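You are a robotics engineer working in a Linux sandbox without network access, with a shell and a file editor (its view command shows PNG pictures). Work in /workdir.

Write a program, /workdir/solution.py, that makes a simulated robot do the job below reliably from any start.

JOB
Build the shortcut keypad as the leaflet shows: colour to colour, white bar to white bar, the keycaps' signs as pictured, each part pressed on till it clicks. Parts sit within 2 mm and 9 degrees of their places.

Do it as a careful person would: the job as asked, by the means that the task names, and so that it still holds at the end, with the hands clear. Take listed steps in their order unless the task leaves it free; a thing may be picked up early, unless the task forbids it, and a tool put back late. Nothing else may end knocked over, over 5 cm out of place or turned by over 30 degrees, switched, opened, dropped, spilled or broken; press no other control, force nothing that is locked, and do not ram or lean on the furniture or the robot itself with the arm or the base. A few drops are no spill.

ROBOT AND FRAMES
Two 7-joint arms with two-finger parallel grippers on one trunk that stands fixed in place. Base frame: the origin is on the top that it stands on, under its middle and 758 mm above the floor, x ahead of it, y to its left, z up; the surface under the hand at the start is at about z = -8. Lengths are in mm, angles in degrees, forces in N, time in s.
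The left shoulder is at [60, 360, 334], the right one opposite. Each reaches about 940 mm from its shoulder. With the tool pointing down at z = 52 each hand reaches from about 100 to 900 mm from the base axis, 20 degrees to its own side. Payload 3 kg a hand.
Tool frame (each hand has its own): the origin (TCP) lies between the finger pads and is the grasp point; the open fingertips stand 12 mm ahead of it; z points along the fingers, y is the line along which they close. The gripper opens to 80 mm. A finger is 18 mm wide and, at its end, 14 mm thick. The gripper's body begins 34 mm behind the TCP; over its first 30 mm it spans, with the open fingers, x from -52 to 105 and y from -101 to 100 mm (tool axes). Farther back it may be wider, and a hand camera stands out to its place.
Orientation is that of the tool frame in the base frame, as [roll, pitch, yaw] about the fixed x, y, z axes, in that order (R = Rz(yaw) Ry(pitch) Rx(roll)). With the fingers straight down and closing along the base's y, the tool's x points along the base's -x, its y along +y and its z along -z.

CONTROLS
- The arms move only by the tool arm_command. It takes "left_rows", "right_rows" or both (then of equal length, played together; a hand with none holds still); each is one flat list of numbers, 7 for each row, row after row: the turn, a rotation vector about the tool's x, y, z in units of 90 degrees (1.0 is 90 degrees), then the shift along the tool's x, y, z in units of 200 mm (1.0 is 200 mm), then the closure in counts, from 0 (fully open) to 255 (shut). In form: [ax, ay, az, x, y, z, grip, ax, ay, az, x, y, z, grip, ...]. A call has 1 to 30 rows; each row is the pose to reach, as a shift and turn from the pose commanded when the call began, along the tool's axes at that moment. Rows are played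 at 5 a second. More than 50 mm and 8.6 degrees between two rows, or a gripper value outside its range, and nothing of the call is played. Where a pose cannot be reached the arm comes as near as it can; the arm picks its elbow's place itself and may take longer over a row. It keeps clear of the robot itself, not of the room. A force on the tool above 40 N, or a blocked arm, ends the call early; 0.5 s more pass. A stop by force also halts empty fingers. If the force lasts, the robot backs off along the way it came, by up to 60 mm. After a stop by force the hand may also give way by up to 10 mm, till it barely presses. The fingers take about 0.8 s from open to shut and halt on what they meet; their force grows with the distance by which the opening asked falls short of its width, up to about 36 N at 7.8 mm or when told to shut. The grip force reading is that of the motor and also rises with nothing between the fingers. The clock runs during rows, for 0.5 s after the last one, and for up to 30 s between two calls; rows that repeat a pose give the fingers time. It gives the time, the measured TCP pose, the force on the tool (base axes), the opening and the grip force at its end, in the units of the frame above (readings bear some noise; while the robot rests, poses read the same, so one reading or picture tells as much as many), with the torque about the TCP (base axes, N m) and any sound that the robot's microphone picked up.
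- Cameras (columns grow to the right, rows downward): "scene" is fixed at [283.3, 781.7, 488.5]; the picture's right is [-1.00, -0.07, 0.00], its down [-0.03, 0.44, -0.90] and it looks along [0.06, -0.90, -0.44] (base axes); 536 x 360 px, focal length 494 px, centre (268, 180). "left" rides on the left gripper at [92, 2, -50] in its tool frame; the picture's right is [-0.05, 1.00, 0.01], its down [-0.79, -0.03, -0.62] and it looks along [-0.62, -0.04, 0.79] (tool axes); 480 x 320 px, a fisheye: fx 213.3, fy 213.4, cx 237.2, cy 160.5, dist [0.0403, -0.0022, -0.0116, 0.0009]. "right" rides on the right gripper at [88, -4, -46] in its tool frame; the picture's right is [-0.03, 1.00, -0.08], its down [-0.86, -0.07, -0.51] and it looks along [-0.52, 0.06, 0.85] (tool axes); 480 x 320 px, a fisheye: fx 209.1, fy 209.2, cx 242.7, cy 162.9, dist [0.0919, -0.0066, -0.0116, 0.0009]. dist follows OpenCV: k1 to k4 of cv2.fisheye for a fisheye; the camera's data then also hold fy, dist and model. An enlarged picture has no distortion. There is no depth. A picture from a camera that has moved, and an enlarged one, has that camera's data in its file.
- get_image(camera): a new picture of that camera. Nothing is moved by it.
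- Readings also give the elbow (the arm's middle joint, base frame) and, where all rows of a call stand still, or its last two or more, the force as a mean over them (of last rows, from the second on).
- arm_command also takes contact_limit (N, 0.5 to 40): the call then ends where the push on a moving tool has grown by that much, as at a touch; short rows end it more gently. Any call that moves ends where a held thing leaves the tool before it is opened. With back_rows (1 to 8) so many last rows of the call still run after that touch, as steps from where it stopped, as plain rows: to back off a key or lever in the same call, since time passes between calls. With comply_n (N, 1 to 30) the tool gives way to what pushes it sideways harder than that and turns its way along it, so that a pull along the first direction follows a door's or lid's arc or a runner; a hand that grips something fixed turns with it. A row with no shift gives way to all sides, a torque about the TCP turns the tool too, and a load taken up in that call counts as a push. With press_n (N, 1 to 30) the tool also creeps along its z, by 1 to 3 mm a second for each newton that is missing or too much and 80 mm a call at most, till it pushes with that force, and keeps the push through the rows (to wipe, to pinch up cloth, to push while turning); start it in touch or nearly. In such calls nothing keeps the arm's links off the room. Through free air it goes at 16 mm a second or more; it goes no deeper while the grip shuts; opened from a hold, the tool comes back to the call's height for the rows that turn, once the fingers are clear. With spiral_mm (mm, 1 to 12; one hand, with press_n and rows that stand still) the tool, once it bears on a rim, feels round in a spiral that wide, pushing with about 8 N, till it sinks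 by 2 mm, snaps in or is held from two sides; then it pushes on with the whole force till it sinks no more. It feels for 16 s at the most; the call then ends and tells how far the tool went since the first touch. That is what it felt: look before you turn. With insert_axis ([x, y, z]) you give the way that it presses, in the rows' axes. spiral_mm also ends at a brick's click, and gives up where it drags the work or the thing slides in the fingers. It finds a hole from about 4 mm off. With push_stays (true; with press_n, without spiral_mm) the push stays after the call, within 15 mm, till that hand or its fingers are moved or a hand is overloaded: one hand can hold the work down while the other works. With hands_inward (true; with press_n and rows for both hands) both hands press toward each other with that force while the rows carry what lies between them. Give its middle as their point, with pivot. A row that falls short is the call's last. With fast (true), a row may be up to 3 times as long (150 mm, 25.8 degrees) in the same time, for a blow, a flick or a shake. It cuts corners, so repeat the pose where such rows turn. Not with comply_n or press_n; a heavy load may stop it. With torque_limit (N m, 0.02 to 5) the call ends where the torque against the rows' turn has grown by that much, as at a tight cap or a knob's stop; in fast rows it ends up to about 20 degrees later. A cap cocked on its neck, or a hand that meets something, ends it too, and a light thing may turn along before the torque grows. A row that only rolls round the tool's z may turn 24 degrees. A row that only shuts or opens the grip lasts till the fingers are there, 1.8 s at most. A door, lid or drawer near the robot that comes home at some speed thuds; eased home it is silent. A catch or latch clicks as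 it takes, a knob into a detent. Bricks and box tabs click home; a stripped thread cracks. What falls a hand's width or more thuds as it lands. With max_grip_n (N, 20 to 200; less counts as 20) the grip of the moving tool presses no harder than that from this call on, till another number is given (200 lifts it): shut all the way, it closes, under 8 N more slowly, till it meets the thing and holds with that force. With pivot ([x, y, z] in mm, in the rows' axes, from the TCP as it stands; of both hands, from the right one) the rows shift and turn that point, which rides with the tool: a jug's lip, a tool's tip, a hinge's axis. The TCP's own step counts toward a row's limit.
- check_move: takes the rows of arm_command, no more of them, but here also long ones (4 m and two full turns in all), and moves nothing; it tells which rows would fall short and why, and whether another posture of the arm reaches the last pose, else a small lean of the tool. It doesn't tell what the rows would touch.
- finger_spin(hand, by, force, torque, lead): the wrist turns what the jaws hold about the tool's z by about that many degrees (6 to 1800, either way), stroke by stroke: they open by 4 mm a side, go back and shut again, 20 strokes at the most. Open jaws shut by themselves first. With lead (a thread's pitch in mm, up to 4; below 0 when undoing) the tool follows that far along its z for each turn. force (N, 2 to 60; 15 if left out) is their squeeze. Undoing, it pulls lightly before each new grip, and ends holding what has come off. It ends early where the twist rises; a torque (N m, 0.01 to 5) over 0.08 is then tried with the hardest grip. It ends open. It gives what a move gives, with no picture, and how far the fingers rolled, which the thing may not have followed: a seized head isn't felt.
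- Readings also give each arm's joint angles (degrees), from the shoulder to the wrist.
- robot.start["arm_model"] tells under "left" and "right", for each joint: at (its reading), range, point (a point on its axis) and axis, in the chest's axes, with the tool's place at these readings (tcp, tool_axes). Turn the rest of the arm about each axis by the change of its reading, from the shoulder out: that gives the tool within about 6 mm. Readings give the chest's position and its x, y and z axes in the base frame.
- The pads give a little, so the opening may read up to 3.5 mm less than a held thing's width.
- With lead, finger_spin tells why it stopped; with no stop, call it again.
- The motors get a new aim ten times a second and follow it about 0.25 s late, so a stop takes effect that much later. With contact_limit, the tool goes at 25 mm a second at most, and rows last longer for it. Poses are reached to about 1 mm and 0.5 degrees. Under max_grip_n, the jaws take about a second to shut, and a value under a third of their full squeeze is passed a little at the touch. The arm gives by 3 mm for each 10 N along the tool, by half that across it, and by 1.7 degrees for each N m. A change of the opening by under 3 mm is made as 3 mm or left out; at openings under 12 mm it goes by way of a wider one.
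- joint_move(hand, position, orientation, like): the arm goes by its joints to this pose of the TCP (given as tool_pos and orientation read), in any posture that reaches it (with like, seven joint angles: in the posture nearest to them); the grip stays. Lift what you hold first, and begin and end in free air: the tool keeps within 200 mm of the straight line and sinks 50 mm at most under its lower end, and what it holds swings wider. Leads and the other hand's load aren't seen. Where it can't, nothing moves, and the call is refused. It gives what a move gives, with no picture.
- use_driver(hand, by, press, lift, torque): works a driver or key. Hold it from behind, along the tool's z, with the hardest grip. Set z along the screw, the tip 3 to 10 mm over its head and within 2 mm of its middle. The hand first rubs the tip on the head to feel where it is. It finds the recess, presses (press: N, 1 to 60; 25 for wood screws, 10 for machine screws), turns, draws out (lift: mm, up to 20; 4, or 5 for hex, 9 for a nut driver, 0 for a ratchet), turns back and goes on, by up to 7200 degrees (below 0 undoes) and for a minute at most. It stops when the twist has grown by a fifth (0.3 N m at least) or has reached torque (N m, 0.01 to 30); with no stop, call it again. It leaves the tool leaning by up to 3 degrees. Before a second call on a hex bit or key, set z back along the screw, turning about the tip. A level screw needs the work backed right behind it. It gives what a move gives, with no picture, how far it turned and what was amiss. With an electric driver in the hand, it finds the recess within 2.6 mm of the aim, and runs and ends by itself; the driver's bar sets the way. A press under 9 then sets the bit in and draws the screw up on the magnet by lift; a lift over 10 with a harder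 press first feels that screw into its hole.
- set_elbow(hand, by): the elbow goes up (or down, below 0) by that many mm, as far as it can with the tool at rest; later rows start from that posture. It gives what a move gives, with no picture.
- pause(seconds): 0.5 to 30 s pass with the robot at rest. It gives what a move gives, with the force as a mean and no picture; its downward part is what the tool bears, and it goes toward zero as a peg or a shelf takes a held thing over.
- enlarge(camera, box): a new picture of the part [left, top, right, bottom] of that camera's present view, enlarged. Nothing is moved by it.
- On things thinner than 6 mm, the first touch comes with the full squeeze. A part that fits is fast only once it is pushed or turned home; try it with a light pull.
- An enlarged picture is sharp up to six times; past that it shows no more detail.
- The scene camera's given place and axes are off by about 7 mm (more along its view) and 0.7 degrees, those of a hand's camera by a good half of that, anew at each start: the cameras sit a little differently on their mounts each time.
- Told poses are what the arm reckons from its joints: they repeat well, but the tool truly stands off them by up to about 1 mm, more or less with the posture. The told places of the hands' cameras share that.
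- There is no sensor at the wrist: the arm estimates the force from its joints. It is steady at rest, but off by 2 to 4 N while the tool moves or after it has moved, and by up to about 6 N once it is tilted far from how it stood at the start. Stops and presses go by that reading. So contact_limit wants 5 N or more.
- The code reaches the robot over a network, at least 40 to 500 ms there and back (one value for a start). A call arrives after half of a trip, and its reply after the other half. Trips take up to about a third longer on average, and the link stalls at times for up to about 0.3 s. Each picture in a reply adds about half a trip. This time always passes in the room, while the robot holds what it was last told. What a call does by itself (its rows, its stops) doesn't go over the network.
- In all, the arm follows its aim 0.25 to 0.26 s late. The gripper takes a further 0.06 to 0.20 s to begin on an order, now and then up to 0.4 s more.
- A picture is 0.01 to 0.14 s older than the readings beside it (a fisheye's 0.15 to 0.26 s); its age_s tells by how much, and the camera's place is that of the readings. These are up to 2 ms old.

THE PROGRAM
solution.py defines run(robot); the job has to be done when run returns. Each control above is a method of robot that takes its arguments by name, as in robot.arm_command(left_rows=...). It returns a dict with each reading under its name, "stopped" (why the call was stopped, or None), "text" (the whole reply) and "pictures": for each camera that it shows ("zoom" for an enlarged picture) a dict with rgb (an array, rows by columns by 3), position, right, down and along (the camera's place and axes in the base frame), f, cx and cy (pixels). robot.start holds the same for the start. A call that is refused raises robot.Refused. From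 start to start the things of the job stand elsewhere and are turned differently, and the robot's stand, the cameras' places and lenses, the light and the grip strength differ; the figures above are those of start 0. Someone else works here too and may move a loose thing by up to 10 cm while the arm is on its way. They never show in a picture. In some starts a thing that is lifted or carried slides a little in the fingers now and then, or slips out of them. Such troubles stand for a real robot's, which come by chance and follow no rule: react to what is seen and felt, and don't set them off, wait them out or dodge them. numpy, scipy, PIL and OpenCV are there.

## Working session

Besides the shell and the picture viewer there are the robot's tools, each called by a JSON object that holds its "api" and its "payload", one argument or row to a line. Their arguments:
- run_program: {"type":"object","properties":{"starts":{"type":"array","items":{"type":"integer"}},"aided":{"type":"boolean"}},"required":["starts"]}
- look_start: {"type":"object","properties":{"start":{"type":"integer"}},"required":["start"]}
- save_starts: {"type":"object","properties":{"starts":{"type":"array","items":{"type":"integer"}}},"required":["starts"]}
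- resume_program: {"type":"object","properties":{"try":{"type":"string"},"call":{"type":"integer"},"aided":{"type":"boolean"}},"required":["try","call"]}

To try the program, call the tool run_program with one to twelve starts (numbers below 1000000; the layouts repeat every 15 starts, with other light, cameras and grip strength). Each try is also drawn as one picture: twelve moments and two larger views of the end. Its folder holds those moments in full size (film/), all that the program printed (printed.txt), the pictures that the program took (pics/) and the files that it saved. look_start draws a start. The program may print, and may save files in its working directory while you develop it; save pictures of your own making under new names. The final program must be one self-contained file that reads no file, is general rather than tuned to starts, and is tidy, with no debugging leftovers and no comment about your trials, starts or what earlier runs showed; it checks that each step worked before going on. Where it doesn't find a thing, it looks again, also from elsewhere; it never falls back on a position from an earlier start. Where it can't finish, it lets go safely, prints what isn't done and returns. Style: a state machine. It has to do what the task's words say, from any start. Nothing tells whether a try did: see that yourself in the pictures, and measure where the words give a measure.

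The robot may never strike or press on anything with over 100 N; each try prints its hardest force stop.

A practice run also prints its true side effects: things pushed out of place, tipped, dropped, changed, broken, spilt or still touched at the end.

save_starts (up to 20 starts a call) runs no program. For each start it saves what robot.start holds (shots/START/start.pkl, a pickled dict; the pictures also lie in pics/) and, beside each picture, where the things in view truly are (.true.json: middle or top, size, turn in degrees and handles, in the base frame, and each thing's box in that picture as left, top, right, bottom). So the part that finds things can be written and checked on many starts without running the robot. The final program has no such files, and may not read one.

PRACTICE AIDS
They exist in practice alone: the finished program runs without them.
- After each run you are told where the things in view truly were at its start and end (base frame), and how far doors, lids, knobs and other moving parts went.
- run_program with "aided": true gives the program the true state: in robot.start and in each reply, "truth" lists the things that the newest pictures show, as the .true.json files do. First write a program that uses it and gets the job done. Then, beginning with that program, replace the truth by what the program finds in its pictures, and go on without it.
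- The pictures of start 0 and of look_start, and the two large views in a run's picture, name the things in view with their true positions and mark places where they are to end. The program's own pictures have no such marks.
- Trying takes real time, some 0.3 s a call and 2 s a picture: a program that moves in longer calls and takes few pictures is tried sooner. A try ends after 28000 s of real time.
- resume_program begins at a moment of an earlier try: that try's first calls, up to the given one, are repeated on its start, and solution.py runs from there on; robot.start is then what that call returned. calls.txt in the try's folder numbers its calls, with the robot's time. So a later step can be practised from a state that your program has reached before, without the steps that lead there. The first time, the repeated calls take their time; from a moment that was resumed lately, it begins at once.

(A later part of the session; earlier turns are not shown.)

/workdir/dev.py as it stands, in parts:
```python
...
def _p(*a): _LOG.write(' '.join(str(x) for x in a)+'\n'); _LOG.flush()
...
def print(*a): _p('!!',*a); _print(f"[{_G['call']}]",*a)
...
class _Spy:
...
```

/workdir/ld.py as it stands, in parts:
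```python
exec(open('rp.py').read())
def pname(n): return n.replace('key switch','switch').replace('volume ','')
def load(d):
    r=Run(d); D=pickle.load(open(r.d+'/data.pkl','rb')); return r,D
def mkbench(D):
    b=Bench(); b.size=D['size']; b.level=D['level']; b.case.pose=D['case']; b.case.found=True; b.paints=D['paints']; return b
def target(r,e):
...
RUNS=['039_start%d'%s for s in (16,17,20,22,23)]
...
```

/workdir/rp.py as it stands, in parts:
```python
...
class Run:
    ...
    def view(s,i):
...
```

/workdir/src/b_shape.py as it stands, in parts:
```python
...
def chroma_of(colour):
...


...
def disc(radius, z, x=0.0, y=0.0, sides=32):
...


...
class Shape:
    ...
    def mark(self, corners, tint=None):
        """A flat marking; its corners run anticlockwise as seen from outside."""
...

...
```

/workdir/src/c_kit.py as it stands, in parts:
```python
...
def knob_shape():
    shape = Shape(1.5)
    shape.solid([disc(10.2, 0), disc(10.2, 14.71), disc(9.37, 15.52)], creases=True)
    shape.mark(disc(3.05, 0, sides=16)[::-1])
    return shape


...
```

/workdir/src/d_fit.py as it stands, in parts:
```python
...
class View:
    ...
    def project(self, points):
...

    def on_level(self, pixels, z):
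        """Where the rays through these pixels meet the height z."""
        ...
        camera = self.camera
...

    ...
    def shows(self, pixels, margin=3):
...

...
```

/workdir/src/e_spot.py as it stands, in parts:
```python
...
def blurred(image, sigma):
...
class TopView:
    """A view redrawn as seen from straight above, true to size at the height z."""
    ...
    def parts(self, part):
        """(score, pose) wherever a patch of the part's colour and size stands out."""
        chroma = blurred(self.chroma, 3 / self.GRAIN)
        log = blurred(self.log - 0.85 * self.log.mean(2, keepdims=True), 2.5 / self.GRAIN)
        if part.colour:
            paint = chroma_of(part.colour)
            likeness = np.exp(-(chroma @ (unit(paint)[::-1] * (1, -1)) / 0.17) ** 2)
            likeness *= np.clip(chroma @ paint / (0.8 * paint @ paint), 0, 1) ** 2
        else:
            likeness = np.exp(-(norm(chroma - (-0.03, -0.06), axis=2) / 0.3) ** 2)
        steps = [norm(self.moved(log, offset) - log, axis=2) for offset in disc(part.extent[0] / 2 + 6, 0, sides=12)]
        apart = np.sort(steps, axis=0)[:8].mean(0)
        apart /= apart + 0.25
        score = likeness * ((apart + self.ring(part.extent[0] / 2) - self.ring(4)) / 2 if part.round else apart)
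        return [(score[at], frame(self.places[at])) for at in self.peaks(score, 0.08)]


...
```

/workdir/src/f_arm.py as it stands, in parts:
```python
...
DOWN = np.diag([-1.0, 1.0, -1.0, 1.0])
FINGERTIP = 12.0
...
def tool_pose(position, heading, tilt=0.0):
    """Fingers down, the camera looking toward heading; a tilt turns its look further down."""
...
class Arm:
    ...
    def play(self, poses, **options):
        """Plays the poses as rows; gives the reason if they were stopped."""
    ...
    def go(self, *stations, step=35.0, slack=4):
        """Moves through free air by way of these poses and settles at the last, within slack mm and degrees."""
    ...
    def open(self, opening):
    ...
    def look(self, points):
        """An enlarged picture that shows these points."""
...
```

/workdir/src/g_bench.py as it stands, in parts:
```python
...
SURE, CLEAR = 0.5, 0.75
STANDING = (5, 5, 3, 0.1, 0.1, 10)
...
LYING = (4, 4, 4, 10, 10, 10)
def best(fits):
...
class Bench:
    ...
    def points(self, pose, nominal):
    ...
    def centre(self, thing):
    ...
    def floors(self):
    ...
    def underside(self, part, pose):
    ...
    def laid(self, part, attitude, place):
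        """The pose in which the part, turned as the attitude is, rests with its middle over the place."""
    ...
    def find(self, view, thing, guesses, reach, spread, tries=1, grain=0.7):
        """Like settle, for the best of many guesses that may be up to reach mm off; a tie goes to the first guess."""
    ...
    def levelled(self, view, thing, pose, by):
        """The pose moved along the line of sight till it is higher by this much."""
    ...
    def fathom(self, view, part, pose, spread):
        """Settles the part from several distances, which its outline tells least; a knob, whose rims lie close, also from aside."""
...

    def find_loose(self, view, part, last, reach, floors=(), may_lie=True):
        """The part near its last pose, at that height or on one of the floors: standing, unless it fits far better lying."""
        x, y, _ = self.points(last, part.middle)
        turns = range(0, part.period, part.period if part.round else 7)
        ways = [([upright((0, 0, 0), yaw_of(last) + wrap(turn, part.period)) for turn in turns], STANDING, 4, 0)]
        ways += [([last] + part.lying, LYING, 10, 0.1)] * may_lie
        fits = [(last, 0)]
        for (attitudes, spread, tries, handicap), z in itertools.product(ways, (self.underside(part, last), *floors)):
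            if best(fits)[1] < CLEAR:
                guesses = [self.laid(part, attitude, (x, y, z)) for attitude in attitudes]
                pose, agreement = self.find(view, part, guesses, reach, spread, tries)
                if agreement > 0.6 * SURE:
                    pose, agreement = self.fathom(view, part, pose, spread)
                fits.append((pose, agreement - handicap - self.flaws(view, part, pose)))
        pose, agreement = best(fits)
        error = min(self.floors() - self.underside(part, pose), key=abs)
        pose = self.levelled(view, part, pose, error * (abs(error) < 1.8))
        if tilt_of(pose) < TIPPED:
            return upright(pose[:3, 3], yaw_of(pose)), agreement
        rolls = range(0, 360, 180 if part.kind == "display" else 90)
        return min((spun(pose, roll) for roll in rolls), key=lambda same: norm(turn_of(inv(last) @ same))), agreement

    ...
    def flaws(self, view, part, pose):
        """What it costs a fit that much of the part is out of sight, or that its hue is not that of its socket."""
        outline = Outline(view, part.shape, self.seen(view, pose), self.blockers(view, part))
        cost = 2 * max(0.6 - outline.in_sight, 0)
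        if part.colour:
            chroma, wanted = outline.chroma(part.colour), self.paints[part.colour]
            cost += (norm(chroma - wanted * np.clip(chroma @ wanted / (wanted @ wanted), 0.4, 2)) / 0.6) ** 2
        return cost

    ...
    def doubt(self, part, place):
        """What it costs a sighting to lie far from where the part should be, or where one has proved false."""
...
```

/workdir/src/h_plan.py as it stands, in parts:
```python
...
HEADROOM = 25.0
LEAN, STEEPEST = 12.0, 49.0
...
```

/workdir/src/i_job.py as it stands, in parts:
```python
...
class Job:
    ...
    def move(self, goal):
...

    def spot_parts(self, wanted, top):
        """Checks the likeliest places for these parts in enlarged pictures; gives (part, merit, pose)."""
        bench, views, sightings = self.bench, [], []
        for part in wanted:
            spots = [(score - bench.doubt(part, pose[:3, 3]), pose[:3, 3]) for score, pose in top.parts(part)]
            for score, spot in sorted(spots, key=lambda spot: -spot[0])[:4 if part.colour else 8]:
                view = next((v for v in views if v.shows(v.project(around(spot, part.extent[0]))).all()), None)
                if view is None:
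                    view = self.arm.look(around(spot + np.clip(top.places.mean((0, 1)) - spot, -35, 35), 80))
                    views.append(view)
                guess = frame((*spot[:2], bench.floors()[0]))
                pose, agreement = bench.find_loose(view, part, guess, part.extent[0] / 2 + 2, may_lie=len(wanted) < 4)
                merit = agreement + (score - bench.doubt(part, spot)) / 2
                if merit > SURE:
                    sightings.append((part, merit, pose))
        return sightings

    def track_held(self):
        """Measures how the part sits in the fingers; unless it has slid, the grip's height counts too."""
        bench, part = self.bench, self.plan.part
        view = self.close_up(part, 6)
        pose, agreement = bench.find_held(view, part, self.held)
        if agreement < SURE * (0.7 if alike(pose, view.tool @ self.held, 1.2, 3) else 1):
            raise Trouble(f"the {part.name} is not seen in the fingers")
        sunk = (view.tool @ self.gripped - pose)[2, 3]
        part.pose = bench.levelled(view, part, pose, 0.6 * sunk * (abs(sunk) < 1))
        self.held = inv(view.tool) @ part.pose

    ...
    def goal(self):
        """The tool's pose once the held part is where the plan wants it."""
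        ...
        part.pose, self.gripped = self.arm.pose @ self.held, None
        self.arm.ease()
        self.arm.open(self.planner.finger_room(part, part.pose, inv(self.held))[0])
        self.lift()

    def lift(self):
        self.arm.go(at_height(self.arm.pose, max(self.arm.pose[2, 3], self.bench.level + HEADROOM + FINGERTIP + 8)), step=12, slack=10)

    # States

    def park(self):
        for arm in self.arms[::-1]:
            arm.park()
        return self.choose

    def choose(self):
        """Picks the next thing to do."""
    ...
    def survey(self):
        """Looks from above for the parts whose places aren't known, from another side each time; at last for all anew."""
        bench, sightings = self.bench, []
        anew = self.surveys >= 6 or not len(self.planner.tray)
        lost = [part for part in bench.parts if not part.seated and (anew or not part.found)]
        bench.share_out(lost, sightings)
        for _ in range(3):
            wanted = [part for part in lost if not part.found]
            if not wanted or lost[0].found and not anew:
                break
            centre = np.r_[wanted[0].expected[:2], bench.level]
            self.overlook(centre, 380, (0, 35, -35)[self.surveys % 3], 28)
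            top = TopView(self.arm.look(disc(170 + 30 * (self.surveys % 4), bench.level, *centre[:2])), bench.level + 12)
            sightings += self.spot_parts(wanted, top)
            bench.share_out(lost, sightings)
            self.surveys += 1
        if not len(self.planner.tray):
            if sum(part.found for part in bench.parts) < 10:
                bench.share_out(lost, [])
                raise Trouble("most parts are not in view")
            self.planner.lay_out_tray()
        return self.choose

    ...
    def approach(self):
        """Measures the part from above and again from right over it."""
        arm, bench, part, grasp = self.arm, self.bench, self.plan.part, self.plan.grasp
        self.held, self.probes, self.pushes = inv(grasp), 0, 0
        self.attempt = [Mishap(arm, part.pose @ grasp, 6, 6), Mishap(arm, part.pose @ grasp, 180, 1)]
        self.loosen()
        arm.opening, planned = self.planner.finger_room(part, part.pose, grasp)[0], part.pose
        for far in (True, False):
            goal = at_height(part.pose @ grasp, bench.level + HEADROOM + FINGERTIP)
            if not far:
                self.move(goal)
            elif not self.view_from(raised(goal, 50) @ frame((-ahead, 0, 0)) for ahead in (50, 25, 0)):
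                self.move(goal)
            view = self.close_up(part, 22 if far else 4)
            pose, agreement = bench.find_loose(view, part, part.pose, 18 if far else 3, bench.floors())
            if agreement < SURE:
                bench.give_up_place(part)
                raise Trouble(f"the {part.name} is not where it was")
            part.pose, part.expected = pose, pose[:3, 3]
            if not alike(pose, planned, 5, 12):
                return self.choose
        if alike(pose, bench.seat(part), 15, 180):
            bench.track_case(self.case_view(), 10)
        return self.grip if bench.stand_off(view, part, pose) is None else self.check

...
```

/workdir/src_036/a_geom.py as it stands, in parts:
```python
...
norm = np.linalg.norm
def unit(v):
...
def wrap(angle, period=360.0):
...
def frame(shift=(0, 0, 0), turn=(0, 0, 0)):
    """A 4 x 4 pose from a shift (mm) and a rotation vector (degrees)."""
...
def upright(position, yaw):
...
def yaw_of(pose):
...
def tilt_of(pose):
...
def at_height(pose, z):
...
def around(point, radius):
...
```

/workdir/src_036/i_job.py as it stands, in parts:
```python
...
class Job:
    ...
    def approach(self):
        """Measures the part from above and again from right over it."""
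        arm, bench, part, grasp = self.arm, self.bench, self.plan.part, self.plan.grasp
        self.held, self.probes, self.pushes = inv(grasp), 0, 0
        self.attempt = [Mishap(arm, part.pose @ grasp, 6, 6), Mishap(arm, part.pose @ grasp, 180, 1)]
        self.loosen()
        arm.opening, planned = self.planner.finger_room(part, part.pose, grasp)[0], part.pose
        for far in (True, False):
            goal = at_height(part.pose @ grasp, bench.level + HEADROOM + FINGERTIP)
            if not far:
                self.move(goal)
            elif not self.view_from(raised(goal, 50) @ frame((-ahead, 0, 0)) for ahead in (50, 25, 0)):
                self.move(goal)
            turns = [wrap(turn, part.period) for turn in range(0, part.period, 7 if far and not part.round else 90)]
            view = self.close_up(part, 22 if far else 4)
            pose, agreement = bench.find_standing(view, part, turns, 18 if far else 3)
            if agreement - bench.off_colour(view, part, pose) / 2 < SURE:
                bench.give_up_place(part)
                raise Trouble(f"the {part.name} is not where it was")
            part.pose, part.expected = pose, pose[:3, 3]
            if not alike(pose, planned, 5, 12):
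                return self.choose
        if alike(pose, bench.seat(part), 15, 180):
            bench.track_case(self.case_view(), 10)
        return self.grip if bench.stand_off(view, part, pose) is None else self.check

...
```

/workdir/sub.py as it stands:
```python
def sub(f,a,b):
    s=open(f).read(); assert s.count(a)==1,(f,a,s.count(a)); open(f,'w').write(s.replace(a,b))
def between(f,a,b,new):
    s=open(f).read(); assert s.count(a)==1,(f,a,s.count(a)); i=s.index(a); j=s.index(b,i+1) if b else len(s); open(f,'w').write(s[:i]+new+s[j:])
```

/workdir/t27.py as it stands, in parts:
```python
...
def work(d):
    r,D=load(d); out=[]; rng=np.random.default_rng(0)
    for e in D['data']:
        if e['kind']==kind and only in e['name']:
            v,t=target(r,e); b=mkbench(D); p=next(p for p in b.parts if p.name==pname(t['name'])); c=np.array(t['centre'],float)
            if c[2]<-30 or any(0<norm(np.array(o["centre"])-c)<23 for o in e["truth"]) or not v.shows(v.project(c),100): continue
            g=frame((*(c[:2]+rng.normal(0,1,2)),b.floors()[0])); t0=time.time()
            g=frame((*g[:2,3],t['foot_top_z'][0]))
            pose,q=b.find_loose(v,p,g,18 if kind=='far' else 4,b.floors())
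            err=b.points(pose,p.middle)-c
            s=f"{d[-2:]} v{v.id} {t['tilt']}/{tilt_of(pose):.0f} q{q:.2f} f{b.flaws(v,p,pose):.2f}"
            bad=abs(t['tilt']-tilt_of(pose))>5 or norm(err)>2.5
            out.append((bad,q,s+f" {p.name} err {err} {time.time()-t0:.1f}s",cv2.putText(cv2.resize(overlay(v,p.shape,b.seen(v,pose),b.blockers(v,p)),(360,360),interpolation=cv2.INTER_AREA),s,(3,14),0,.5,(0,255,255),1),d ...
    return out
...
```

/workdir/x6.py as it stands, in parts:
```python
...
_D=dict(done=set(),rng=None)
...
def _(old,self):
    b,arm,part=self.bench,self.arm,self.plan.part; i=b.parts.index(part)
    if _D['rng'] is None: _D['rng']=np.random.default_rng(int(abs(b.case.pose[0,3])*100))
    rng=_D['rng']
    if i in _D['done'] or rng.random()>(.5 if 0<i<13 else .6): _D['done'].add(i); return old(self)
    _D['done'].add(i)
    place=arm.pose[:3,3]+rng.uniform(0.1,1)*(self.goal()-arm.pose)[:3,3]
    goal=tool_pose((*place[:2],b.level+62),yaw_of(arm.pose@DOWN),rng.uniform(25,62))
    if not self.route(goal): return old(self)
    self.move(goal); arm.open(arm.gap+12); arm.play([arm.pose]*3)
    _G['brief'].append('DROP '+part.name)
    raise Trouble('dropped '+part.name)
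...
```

View /workdir/v/a.png

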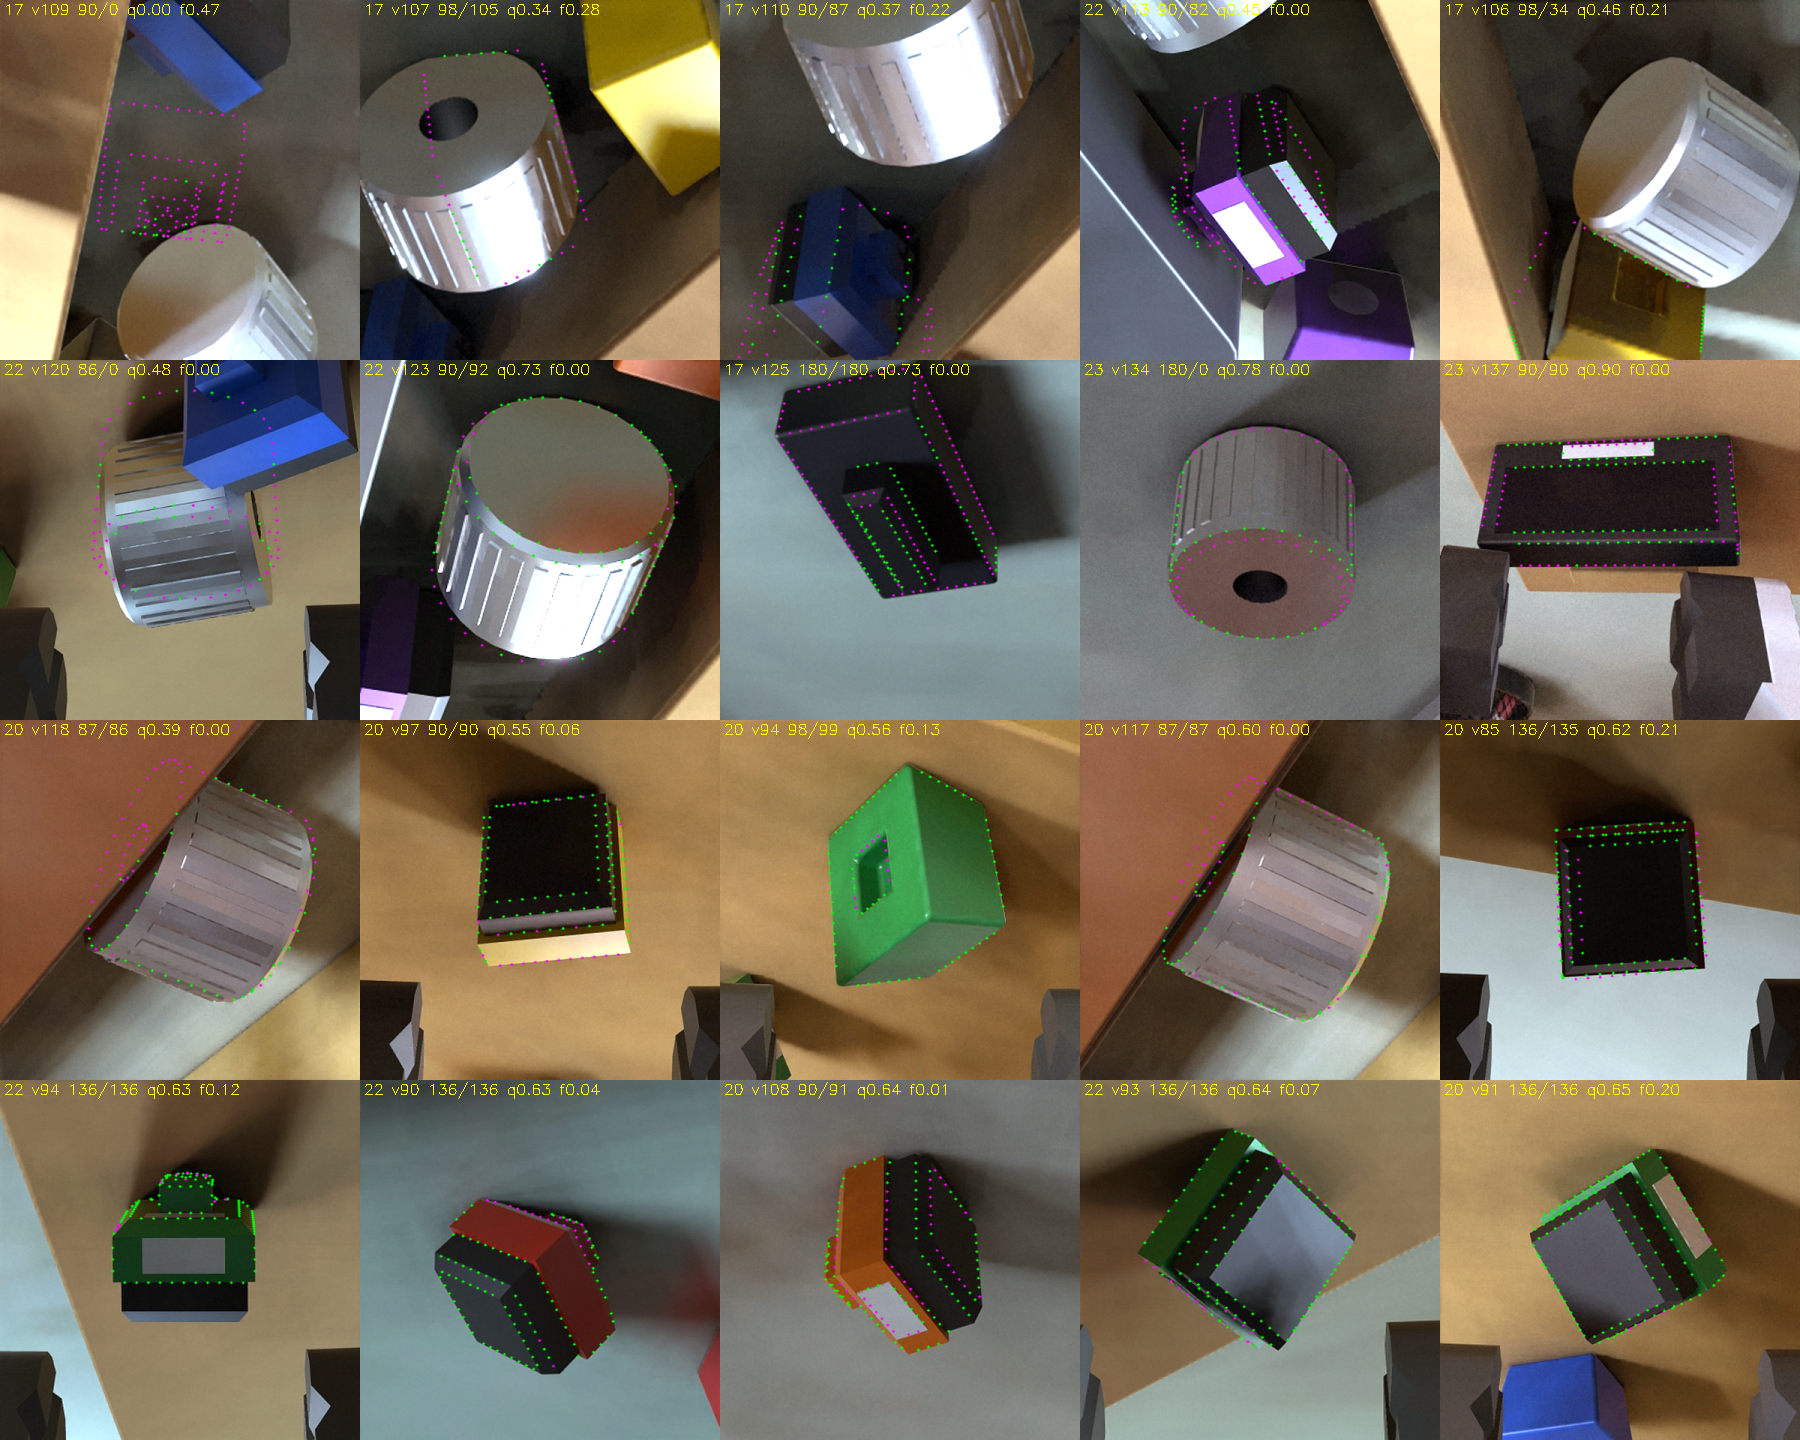

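```bash
cd /workdir && cat > e.py <<'E'
from sub import *
f='src/c_kit.py'
sub(f,'''shape.mark(disc(3.05, 0, sides=16)[::-1])''','''shape.mark(disc(3.05, 0, sides=16)[::-1], ("black", "dark"))''')
f='src/g_bench.py'
sub(f,'''        turns = range(0, part.period, part.period if part.round else 7)
        ways = [([upright((0, 0, 0), yaw_of(last) + wrap(turn, part.period)) for turn in turns], STANDING, 4, 0)]
        ways += [([last] + part.lying, LYING, 10, 0.1)] * may_lie
''','''        turns = [(0, 0, yaw_of(last) + wrap(turn, part.period)) for turn in range(0, part.period, 7)]
        on_end = [frame(turn=turn) for turn in ([turns[0], (180, 0, 0)] if part.round else turns)]
        ways = [(on_end, STANDING, 4, 0)] + [([last] + part.lying, LYING, 10, 0.1)] * may_lie
''')
E
python e.py; OMP_NUM_THREADS=1 python t27.py near knob | head -20;  OMP_NUM_THREADS=1 python t27.py far | head -14; python t25.py
```

```text
16 bad 4 median q 0.808753566474139
True 20 v118 87/0 q0.41 f0.00 knob err [-3.83  0.57 -2.63] 2.9s
True 22 v120 86/0 q0.43 f0.00 knob err [  1.6  -12.54  -8.38] 2.2s
True 20 v117 87/0 q0.58 f0.02 knob err [-7.97  1.15 21.64] 2.8s
True 22 v123 90/92 q0.73 f0.00 knob err [2.32 1.29 2.63] 2.0s
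False 16 v120 90/90 q0.68 f0.00 knob err [-0.15  0.57 -0.42] 2.1s
False 22 v122 90/90 q0.72 f0.00 knob err [ 0.    0.02 -0.07] 2.0s
False 16 v119 90/90 q0.75 f0.00 knob err [-0.79  0.09 -0.42] 2.3s
False 22 v119 86/86 q0.77 f0.00 knob err [-0.47 -0.4   1.08] 0.8s
False 23 v133 180/180 q0.85 f0.00 knob err [ 0.38 -0.31 -0.1 ] 0.1s
False 20 v115 180/180 q0.86 f0.00 knob err [ 0.03  0.32 -0.63] 0.2s
False 20 v114 180/180 q0.89 f0.00 knob err [-0.98  0.49 -0.63] 0.2s
False 23 v131 180/180 q0.93 f0.00 knob err [ 0.95  0.39 -0.1 ] 0.1s
False 16 v116 180/180 q0.93 f0.00 knob err [ 1.25 -0.72  0.16] 0.2s
False 16 v117 180/180 q0.94 f0.00 knob err [0.46 0.6  0.15] 0.2s
False 23 v132 180/180 q0.96 f0.00 knob err [-0.62 -0.22 -0.1 ] 0.1s
False 23 v134 180/180 q1.00 f0.00 knob err [-0.21 -0.45 -0.09] 0.1s
41 bad 6 median q 0.7615617039029371
True 17 v108 90/175 q0.10 f0.29 blue switch err [12.39  7.1  22.84] 3.8s
True 17 v114 44/92 q0.32 f0.03 orange keycap err [-15.12  -3.32  -5.23] 1.1s
True 16 v121 171/178 q0.47 f0.00 display err [ 1.28  0.16 -2.23] 2.8s
True 17 v105 98/97 q0.73 f0.03 yellow keycap err [19.25 -3.6   2.1 ] 1.9s
True 23 v110 98/102 q0.77 f0.00 yellow keycap err [ 1.67 -0.9  -5.62] 1.3s
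True 20 v112 98/109 q0.88 f0.02 purple keycap err [ 0.83 -0.24 -0.18] 1.4s
False 17 v123 180/180 q0.53 f0.00 display err [0.4  0.06 0.88] 2.3s
False 23 v135 90/89 q0.58 f0.00 display err [ 0.63  0.08 -0.43] 2.8s
False 16 v94 98/98 q0.58 f0.00 green keycap err [ 0.51 -0.1  -0.2 ] 1.8s
False 23 v116 98/97 q0.61 f0.00 blue keycap err [ 0.33 -0.   -0.06] 1.7s
False 16 v91 98/98 q0.62 f0.01 red keycap err [ 0.18  0.3  -0.18] 1.3s
False 16 v100 98/99 q0.64 f0.02 yellow keycap err [-0.12 -0.5   0.53] 1.6s
False 22 v89 136/137 q0.66 f0.03 red switch err [ 0.59 -0.94 -0.22] 3.0s
sur v78 old 0.29 q 0.50 flaws 0.01 tilt 175 u 6.8 [ 239.52 -148.09   27.86] 0.9s
sur v79 old 0.31 q 0.38 flaws 0.00 tilt 0 u 6.1 [189.95  66.77  26.93] 1.2s
sur v79 old 0.37 q 0.41 flaws 0.00 tilt 138 u 3.6 [189.27  66.69  24.37] 1.2s
sur v79 old 0.31 q 0.44 flaws 0.00 tilt 146 u 1.7 [195.88  66.47  22.63] 1.2s
sur v81 old 0.41 q 0.39 flaws 0.00 tilt 175 u 3.6 [ 240.76 -148.94   24.61] 1.0s
sur v82 old 0.35 q 0.28 flaws 0.03 tilt 130 u 3.6 [193.72  69.91  24.81] 1.1s
sur v82 old 0.34 q 0.35 flaws 0.00 tilt 0 u 7.1 [195.27  63.86  27.98] 1.5s
```

View /workdir/v/a.png

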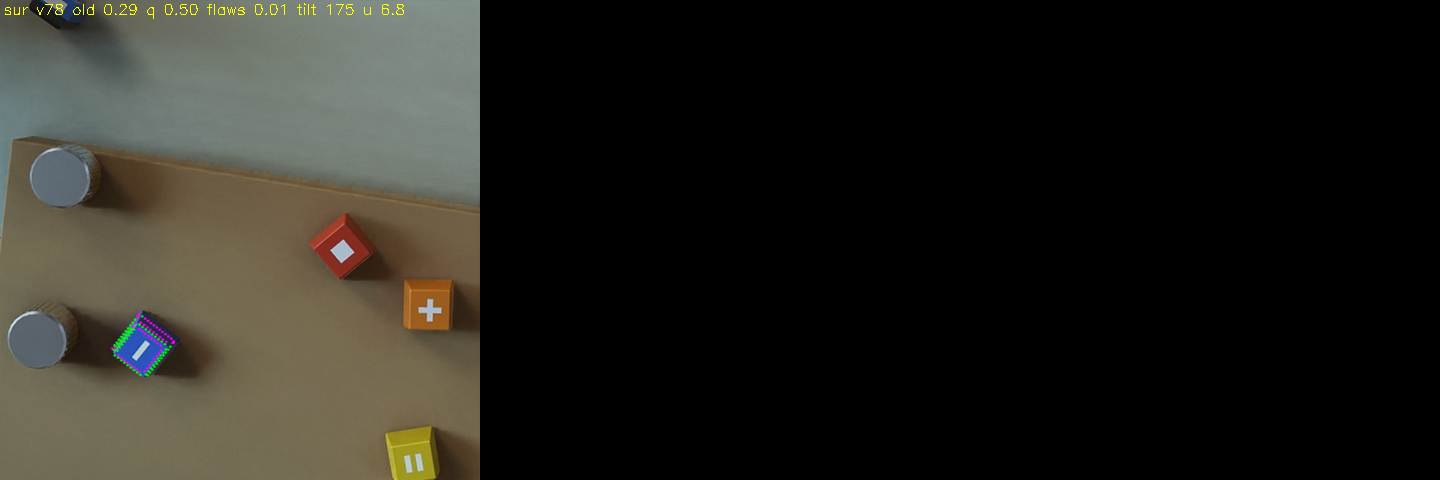

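```bash
cd /workdir && cat > t28.py <<'E'
exec(open('ld.py').read())
def work(d):
    r,D=load(d); out={}; groups=[]
    for e in D['data']:
        if e['kind']=='top': groups.append([e])
        elif e['kind']=='survey': groups[-1].append(e)
    for g in groups:
        b=mkbench(D); tv=r.view(g[0]['view']); top=TopView(tv,b.level+12); views=[r.view(e['view']) for e in g[1:]]
        T={(t['name'],tuple(t['centre'])):t for e in g for t in e['truth']}.values()
        for t in T:
            c=np.array(t['centre'],float)
            if 'case' in t['name'] or c[2]<-30 or any(0<norm(np.array(o["centre"])-c)<23 for o in T) or not tv.shows(tv.project(c),10): continue
            p=next((p for p in b.parts if p.name==pname(t['name'])),None)
            if p is None or t['tilt']<8 and c[2]>b.level: continue
            at=tv.on_level(tv.project(c),b.level+12); p.expected=c+(40,0,0)
            sp=sorted([(s-b.doubt(p,q[:3,3]),q[:3,3]) for s,q in top.parts(p)],key=lambda s:-s[0])
            k=next((k for k,s in enumerate(sp) if norm(s[1]-at)<p.extent[0]/2+3),None)
            key=(d[-2:],p.name,t['tilt'],'desk' if c[2]<b.level else 'top')
            if k is None: out.setdefault(key,[]).append('  --- none ---      '); continue
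            v=max(views,key=lambda v:min(v.project(c).min(),(v.size-v.project(c)).min()))
            pose,q=b.find_loose(v,p,frame((*sp[k][1][:2],b.floors()[0])),p.extent[0]/2+2)
            out.setdefault(key,[]).append(f"#{k} s{sp[k][0]:.2f} q{q:.2f} t{tilt_of(pose):3.0f} ")
    return out
from multiprocessing import Pool
cv2.setNumThreads(1)
for o in Pool(2).map(work,RUNS):
    for k,v in o.items(): print(f'{str(k):42s}','|'.join(v))
E
OMP_NUM_THREADS=1 python t28.py
```

```text
('16', 'red keycap', 98, 'desk')           #0 s0.68 q0.31 t 94 |#0 s0.68 q0.50 t 98 |#0 s0.68 q0.34 t  0 
('16', 'green switch', 0, 'desk')          #0 s0.26 q0.57 t  0 
('16', 'green keycap', 98, 'desk')         #0 s0.55 q0.56 t 89 |#0 s0.58 q0.48 t 97 |#0 s0.57 q0.38 t 98 
('16', 'yellow switch', 90, 'top')         #0 s0.68 q0.63 t 90 |#0 s0.69 q0.71 t 90 |#0 s0.67 q0.40 t 75 
('16', 'blue switch', 77, 'top')           #0 s0.63 q0.80 t 77 |#0 s0.63 q0.45 t 80 |#0 s0.63 q0.80 t 77 
('16', 'yellow keycap', 98, 'top')         #1 s0.31 q0.67 t100 
('16', 'orange switch', 90, 'top')         #0 s0.66 q0.84 t 90 |  --- none ---      
('16', 'display', 171, 'top')              #7 s0.21 q0.00 t  0 
('17', 'green switch', 90, 'top')          #0 s0.44 q0.53 t 89 |#0 s0.42 q0.51 t 90 |#0 s0.45 q0.46 t 92 
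('17', 'yellow keycap', 98, 'desk')          --- none ---      |  --- none ---      |  --- none ---      
('17', 'blue switch', 90, 'desk')            --- none ---      |  --- none ---      |  --- none ---      
('17', 'orange switch', 90, 'desk')        #0 s0.67 q0.35 t 88 |#0 s0.67 q0.28 t 89 |#0 s0.66 q0.32 t 88 
('17', 'purple keycap', 98, 'top')         #0 s0.54 q0.71 t101 |#0 s0.55 q0.61 t 98 |#0 s0.55 q0.67 t100 
('17', 'green keycap', 180, 'desk')        #0 s0.13 q0.46 t172 |#1 s0.09 q0.44 t170 
('17', 'display', 180, 'desk')             #0 s0.43 q0.33 t 40 
('20', 'red switch', 136, 'top')           #0 s0.11 q0.75 t136 |#0 s0.12 q0.68 t136 |#1 s0.11 q0.72 t135 
('20', 'green switch', 136, 'top')           --- none ---      |  --- none ---      |  --- none ---      
('20', 'green keycap', 98, 'top')          #0 s0.49 q0.67 t100 |#0 s0.54 q0.70 t 99 |#0 s0.56 q0.59 t101 
('20', 'yellow switch', 90, 'top')         #0 s0.68 q0.60 t 90 |#0 s0.68 q0.56 t 90 |#0 s0.69 q0.74 t 90 
('20', 'yellow keycap', 180, 'desk')       #0 s0.74 q0.56 t  0 
('20', 'blue switch', 90, 'desk')          #0 s0.62 q0.66 t 91 |#0 s0.64 q0.60 t 90 |#0 s0.63 q0.46 t 94 
('20', 'blue keycap', 180, 'top')          #0 s0.54 q0.86 t179 |#0 s0.54 q0.81 t179 |#0 s0.54 q0.84 t179 
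('20', 'orange switch', 90, 'desk')        #0 s0.55 q0.39 t 87 |#0 s0.53 q0.46 t 93 |#0 s0.57 q0.43 t 92 
('20', 'orange keycap', 180, 'desk')       #0 s0.73 q0.45 t  0 |#0 s0.74 q0.45 t168 |#0 s0.73 q0.43 t165 
('20', 'purple keycap', 98, 'desk')        #1 s0.52 q0.38 t 94 |#1 s0.54 q0.26 t 99 |#0 s0.53 q0.55 t110 
('20', 'knob', 87, 'desk')                 #0 s0.41 q0.45 t  0 
('22', 'red switch', 136, 'desk')          #1 s0.50 q0.38 t134 |#1 s0.43 q0.47 t133 |#1 s0.50 q0.31 t134 
('22', 'red keycap', 0, 'desk')            #0 s0.60 q0.57 t  0 |#0 s0.60 q0.48 t  0 |#0 s0.62 q0.54 t  0 
('22', 'green switch', 136, 'top')           --- none ---      |  --- none ---      |  --- none ---      
('22', 'green keycap', 98, 'top')          #0 s0.63 q0.44 t 95 |#0 s0.69 q0.46 t 95 |#0 s0.48 q0.63 t 99 
('22', 'yellow switch', 0, 'desk')         #0 s0.76 q0.68 t  0 |#0 s0.77 q0.66 t  0 |#0 s0.75 q0.61 t  0 
('22', 'yellow keycap', 98, 'desk')        #0 s0.76 q0.59 t 98 |#0 s0.76 q0.50 t 95 |#0 s0.76 q0.52 t 98 
('22', 'blue switch', 90, 'top')           #0 s0.68 q0.53 t 86 |#1 s0.66 q0.63 t 90 |#0 s0.67 q0.68 t 90 
('22', 'blue keycap', 98, 'top')           #0 s0.73 q0.73 t100 |#0 s0.74 q0.67 t100 |#1 s0.58 q0.71 t100 
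('22', 'purple switch', 90, 'desk')          --- none ---      |#2 s0.15 q0.43 t 85 |#1 s0.14 q0.49 t 87 
('22', 'purple keycap', 98, 'desk')        #0 s0.68 q0.46 t 98 |#0 s0.67 q0.42 t 97 |#0 s0.67 q0.26 t107 
('22', 'knob', 86, 'top')                  #0 s0.38 q0.76 t 86 |#0 s0.39 q0.38 t  0 |#0 s0.42 q0.58 t 93 
('22', 'knob', 90, 'desk')                 #0 s0.42 q0.69 t 93 |#1 s0.37 q0.45 t 89 |#0 s0.45 q0.48 t 89 
('22', 'display', 0, 'desk')               #0 s0.50 q0.57 t 41 |#0 s0.49 q0.61 t  0 |#0 s0.51 q0.96 t  0 
('23', 'red switch', 0, 'desk')            #0 s0.57 q0.56 t  0 |#0 s0.55 q0.41 t176 |#0 s0.58 q0.51 t  0 
('23', 'green keycap', 0, 'desk')          #0 s0.60 q0.48 t106 |#0 s0.57 q0.40 t  0 |#0 s0.60 q0.43 t  0 
('23', 'yellow keycap', 98, 'desk')        #0 s0.73 q0.41 t100 |#0 s0.73 q0.50 t 95 |#0 s0.75 q0.34 t 93 
('23', 'blue keycap', 98, 'top')           #0 s0.74 q0.65 t 99 |#0 s0.73 q0.69 t 99 |#0 s0.74 q0.68 t100 
('23', 'orange switch', 136, 'top')        #0 s0.44 q0.66 t136 |#0 s0.42 q0.52 t136 |#0 s0.46 q0.69 t136 
('23', 'purple keycap', 98, 'top')         #0 s0.65 q0.85 t 99 |#0 s0.64 q0.68 t 99 |#0 s0.63 q0.90 t101 
('23', 'knob', 180, 'desk')                #2 s0.22 q0.74 t176 |#6 s0.21 q0.68 t175 |#2 s0.24 q0.74 t176 |#6 s0.23 q0.74 t177 |#2 s0.21 q0.44 t  0 |#5 s0.20 q0.56 t175 
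('23', 'display', 90, 'top')               #1 s0.52 q0.34 t  0 
('23', 'orange keycap', 180, 'desk')       #0 s0.65 q0.49 t169 
```

```bash
cd /workdir && cat > e.py <<'E'
from sub import *
f='src/g_bench.py'
between(f,'''    def find_loose(''','''        pose, agreement = best(fits)
        error =''','''    def find_loose(self, view, part, last, reach, may_have_fallen=True):
        """The part near its last pose: standing at that height, unless it fits far better lying or on another floor."""
        turns = [(0, 0, yaw_of(last) + wrap(turn, part.period)) for turn in range(0, part.period, 7)]
        on_end = [frame(turn=turn) for turn in ([turns[0], (180, 0, 0)] if part.round else turns)]
        ways = [(on_end, STANDING, 4, 0), ([last] + part.lying, LYING, 10, 0.1)]
        height, fits = self.underside(part, last), [(last, 0)]
        for (attitudes, spread, tries, handicap), z in itertools.product(ways, (height, *self.floors())):
            x, y, _ = self.points(self.levelled(view, part, last, z - height), part.middle)
            guesses = [self.laid(part, attitude, (x, y, z)) for attitude in attitudes]
            pose, agreement = self.find(view, part, guesses, reach, spread, tries)
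            if agreement > 0.6 * SURE:
                pose, agreement = self.fathom(view, part, pose, spread)
            fits.append((pose, agreement - handicap - self.flaws(view, part, pose)))
            if fits[-1][1] > CLEAR - handicap or not may_have_fallen:
                break
''')
f='src/i_job.py'
sub(f,'''18 if far else 3, bench.floors())''','''18 if far else 3)''')
between(f,'''    def spot_parts(''','''    def track_held(''','''    def spot_parts(self, wanted, overview):
        """Checks the likeliest places for these parts in enlarged pictures; gives (part, merit, pose)."""
        bench, views, sightings = self.bench, [], []
        top, strays = TopView(overview, bench.level + 12), len(wanted) < 4
        taken = [overview.on_level(overview.project(bench.centre(part)), bench.level + 12) for part in bench.parts if part.found]
        for part in wanted:
            spots = [(score - bench.doubt(part, pose[:3, 3]), pose[:3, 3]) for score, pose in top.parts(part)
                     if all(norm(pose[:3, 3] - other) > 10 for other in taken)]
            for score, spot in sorted(spots, key=lambda spot: -spot[0])[:4 if part.colour and not strays else 8]:
                view = next((v for v in views if v.shows(v.project(around(spot, part.extent[0]))).all()), None)
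                if view is None:
                    view = self.arm.look(around(spot + np.clip(top.places.mean((0, 1)) - spot, -35, 35), 80))
                    views.append(view)
                guess = frame((*spot[:2], bench.floors()[0]))
                pose, agreement = bench.find_loose(view, part, guess, part.extent[0] / 2 + 2, strays)
                merit = agreement + (score - bench.doubt(part, spot)) / 2
                if merit > SURE:
                    sightings.append((part, merit, pose))
        return sightings

''')
sub(f,'''            top = TopView(self.arm.look(disc(170 + 30 * (self.surveys % 4), bench.level, *centre[:2])), bench.level + 12)
            sightings += self.spot_parts(wanted, top)
''','''            sightings += self.spot_parts(wanted, self.arm.look(disc(170 + 30 * (self.surveys % 4), bench.level, *centre[:2])))
''')
between(f,'''    def lift(self):''','''    # States''','''    def lift(self):
        """Rises clear of the parts, and out of a steep lean, in which the wrist is near its end."""
        pose, z = self.arm.pose, self.bench.level + HEADROOM + FINGERTIP + 8
        if pose[2, 3] < z and tilt_of(pose @ DOWN) > 2 * LEAN:
            pose = tool_pose(pose[:3, 3], yaw_of(pose @ DOWN))
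        self.arm.go(at_height(pose, max(pose[2, 3], z)), step=12, slack=10)

''')
f='src/e_spot.py'
between(f,'''        if part.colour:
            paint = chroma_of(part.colour)''','''        steps = [norm(self.moved''','''        likeness = grey = np.exp(-(norm(chroma - (-0.03, -0.06), axis=2) / 0.3) ** 2)
        if part.colour:
            paint = chroma_of(part.colour)
            likeness = np.exp(-(chroma @ (unit(paint)[::-1] * (1, -1)) / 0.17) ** 2)
            likeness *= np.clip(chroma @ paint / (0.8 * paint @ paint), 0, 1) ** 2
        if part.kind == "switch":  # a tipped one may show little but its dark base
            brightness = blurred(self.log.mean(2), 3 / self.GRAIN)
            likeness = np.maximum(likeness, grey * np.clip(blurred(brightness, 10 / self.GRAIN) - brightness, 0, 0.6) / 2)
''')
E
python e.py; sed -i 's/b.floors())$/True)/' t27.py; sed -i 's/for s,q in top.parts(p)\]/for s,q in top.parts(p) if all(o is t or "case" in o["name"] or norm(tv.on_level(tv.project(np.array(o["centre"])),b.level+12)-q[:3,3])>10 for o in T)]/' t28.py;  OMP_NUM_THREADS=1 python t28.py
```

```text
('16', 'red keycap', 98, 'desk')           #0 s0.68 q0.41 t 92 |#0 s0.68 q0.90 t 99 |#0 s0.68 q0.36 t  0 
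('16', 'green switch', 0, 'desk')          #0 s0.26 q0.78 t  0 
('16', 'green keycap', 98, 'desk')         #0 s0.55 q0.72 t 97 |#0 s0.58 q0.75 t 97 |#0 s0.57 q0.71 t 97 
('16', 'yellow switch', 90, 'top')         #0 s0.68 q0.69 t 90 |#0 s0.69 q0.71 t 90 |#0 s0.67 q0.55 t 85 
('16', 'blue switch', 77, 'top')           #0 s0.63 q0.80 t 77 |#0 s0.63 q0.83 t 77 |#0 s0.63 q0.80 t 77 
('16', 'yellow keycap', 98, 'top')         #0 s0.31 q0.67 t100 
('16', 'orange switch', 90, 'top')         #0 s0.66 q0.84 t 90 |  --- none ---      
('16', 'display', 171, 'top')              #5 s0.21 q0.00 t  0 
('17', 'green switch', 90, 'top')          #0 s0.44 q0.57 t 82 |#0 s0.42 q0.51 t 90 |#0 s0.45 q0.51 t 86 
('17', 'yellow keycap', 98, 'desk')          --- none ---      |  --- none ---      |  --- none ---      
('17', 'blue switch', 90, 'desk')            --- none ---      |  --- none ---      |  --- none ---      
('17', 'orange switch', 90, 'desk')        #0 s0.67 q0.36 t 88 |#0 s0.67 q0.47 t 84 |#0 s0.66 q0.53 t 91 
('17', 'purple keycap', 98, 'top')         #0 s0.54 q0.71 t101 |#0 s0.55 q0.61 t 98 |#0 s0.55 q0.67 t100 
('17', 'green keycap', 180, 'desk')        #0 s0.13 q0.65 t178 |#0 s0.09 q0.75 t178 
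('17', 'display', 180, 'desk')             #0 s0.43 q0.63 t177 
('20', 'red switch', 136, 'top')           #0 s0.11 q0.75 t136 |#0 s0.12 q0.68 t136 |#0 s0.11 q0.72 t135 
('20', 'green switch', 136, 'top')         #0 s0.09 q0.56 t137 |#0 s0.10 q0.61 t136 |#0 s0.09 q0.61 t136 
('20', 'green keycap', 98, 'top')          #0 s0.49 q0.67 t100 |#0 s0.54 q0.70 t 99 |#0 s0.56 q0.63 t 97 
('20', 'yellow switch', 90, 'top')         #0 s0.68 q0.60 t 90 |#0 s0.68 q0.66 t 89 |#0 s0.69 q0.74 t 90 
('20', 'yellow keycap', 180, 'desk')       #0 s0.74 q0.78 t179 
('20', 'blue switch', 90, 'desk')          #0 s0.62 q0.66 t 91 |#0 s0.64 q0.68 t 90 |#0 s0.63 q0.68 t 91 
('20', 'blue keycap', 180, 'top')          #0 s0.54 q0.86 t179 |#0 s0.54 q0.81 t179 |#0 s0.54 q0.84 t179 
('20', 'orange switch', 90, 'desk')        #0 s0.55 q0.51 t 89 |#0 s0.53 q0.54 t 89 |#0 s0.57 q0.54 t 92 
('20', 'orange keycap', 180, 'desk')       #0 s0.73 q0.72 t176 |#0 s0.74 q0.56 t  0 |#0 s0.73 q0.78 t170 
('20', 'purple keycap', 98, 'desk')        #0 s0.52 q0.48 t 98 |#0 s0.54 q0.88 t102 |#0 s0.53 q0.88 t109 
('20', 'knob', 87, 'desk')                 #0 s0.41 q0.68 t 87 
('22', 'red switch', 136, 'desk')          #0 s0.50 q0.71 t136 |#0 s0.43 q0.73 t136 |#0 s0.50 q0.65 t136 
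('22', 'red keycap', 0, 'desk')            #0 s0.60 q0.92 t  0 |#0 s0.60 q0.99 t  0 |#0 s0.62 q0.94 t  0 
('22', 'green switch', 136, 'top')         #1 s0.09 q0.67 t137 |#0 s0.09 q0.64 t137 |#1 s0.10 q0.61 t137 
('22', 'green keycap', 98, 'top')          #0 s0.63 q0.67 t 90 |#0 s0.69 q0.53 t101 |#0 s0.48 q0.63 t 99 
('22', 'yellow switch', 0, 'desk')         #0 s0.76 q0.82 t  0 |#0 s0.77 q0.80 t  0 |#0 s0.75 q0.81 t  0 
('22', 'yellow keycap', 98, 'desk')        #0 s0.76 q0.61 t 97 |#0 s0.76 q0.61 t 98 |#0 s0.76 q0.75 t 98 
('22', 'blue switch', 90, 'top')           #0 s0.68 q0.68 t 89 |#0 s0.66 q0.63 t 90 |#0 s0.67 q0.68 t 90 
('22', 'blue keycap', 98, 'top')           #0 s0.73 q0.73 t100 |#0 s0.74 q0.67 t100 |#0 s0.58 q0.71 t100 
('22', 'purple switch', 90, 'desk')          --- none ---      |#1 s0.15 q0.58 t 90 |#0 s0.14 q0.77 t 90 
('22', 'purple keycap', 98, 'desk')        #0 s0.68 q0.90 t 89 |#0 s0.67 q0.77 t 98 |#0 s0.67 q0.88 t 97 
('22', 'knob', 86, 'top')                  #0 s0.38 q0.76 t 86 |#0 s0.39 q0.52 t 86 |#0 s0.42 q0.64 t 90 
('22', 'knob', 90, 'desk')                 #0 s0.42 q0.69 t 93 |#0 s0.37 q0.64 t 90 |#0 s0.45 q0.70 t 90 
('22', 'display', 0, 'desk')               #0 s0.50 q0.94 t  0 |#0 s0.49 q0.93 t  0 |#0 s0.51 q0.96 t  0 
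('23', 'red switch', 0, 'desk')            #0 s0.57 q0.79 t  0 |#0 s0.55 q0.79 t  0 |#0 s0.58 q0.69 t  0 
('23', 'green keycap', 0, 'desk')          #0 s0.60 q0.85 t  0 |#0 s0.57 q0.93 t  0 |#0 s0.60 q0.82 t  0 
('23', 'yellow keycap', 98, 'desk')        #0 s0.73 q0.68 t 99 |#0 s0.73 q0.52 t 86 |#0 s0.75 q0.70 t100 
('23', 'blue keycap', 98, 'top')           #0 s0.74 q0.65 t 99 |#0 s0.73 q0.69 t 99 |#0 s0.74 q0.68 t100 
('23', 'orange switch', 136, 'top')        #0 s0.44 q0.66 t136 |#0 s0.42 q0.52 t136 |#0 s0.46 q0.69 t136 
('23', 'purple keycap', 98, 'top')         #0 s0.65 q0.85 t 99 |#0 s0.64 q0.68 t 99 |#0 s0.63 q0.90 t101 
('23', 'knob', 180, 'desk')                #2 s0.22 q0.92 t180 |#6 s0.21 q0.91 t180 |#2 s0.24 q0.88 t180 |#6 s0.23 q0.81 t180 |#2 s0.21 q0.86 t180 |#5 s0.20 q0.91 t180 
('23', 'display', 90, 'top')               #0 s0.52 q0.39 t 92 
('23', 'orange keycap', 180, 'desk')       #0 s0.65 q0.71 t179 
```

```bash
cd /workdir && cat > e.py <<'E'
from sub import *
f='src/e_spot.py'
sub(f,'''- brightness, 0, 0.6) / 2)''','''- brightness, 0, 0.3))''')
sub('x6.py','''self.move(goal); arm.open(arm.gap+12); arm.play([arm.pose]*3)''','''self.move(goal); arm.open(arm.gap+12); arm.play([arm.pose]*3); arm.go(tool_pose(goal[:3,3],yaw_of(goal@DOWN)),slack=20)''')
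E
python e.py; cat >> x6.py <<'E'
_old_getattr=_Spy.__getattr__
def _ga(s,n):
    f=_old_getattr(s,n)
    def g(**k):
        r=f(**k)
        if r.get('truth'): _D['truth']=r['truth']
        return r
    return g
_Spy.__getattr__=_ga
_rec0=_rec
def _rec(self,view,thing,guess,r,what):
    _rec0(self,view,thing,guess,r,what)
    c=[t for t in _D.get('truth',[]) if t['name'].replace('key switch','switch').replace('volume ','')==thing.name]
    if c:
        m=self.points(r[0],thing.middle); t=min(c,key=lambda t:norm(m-t['centre'])); _p('      TRUTH tilt',t['tilt'],'err',(m-t['centre']).round(1))
E
./mk.sh x6.py
```

```text
1986 solution.py
```

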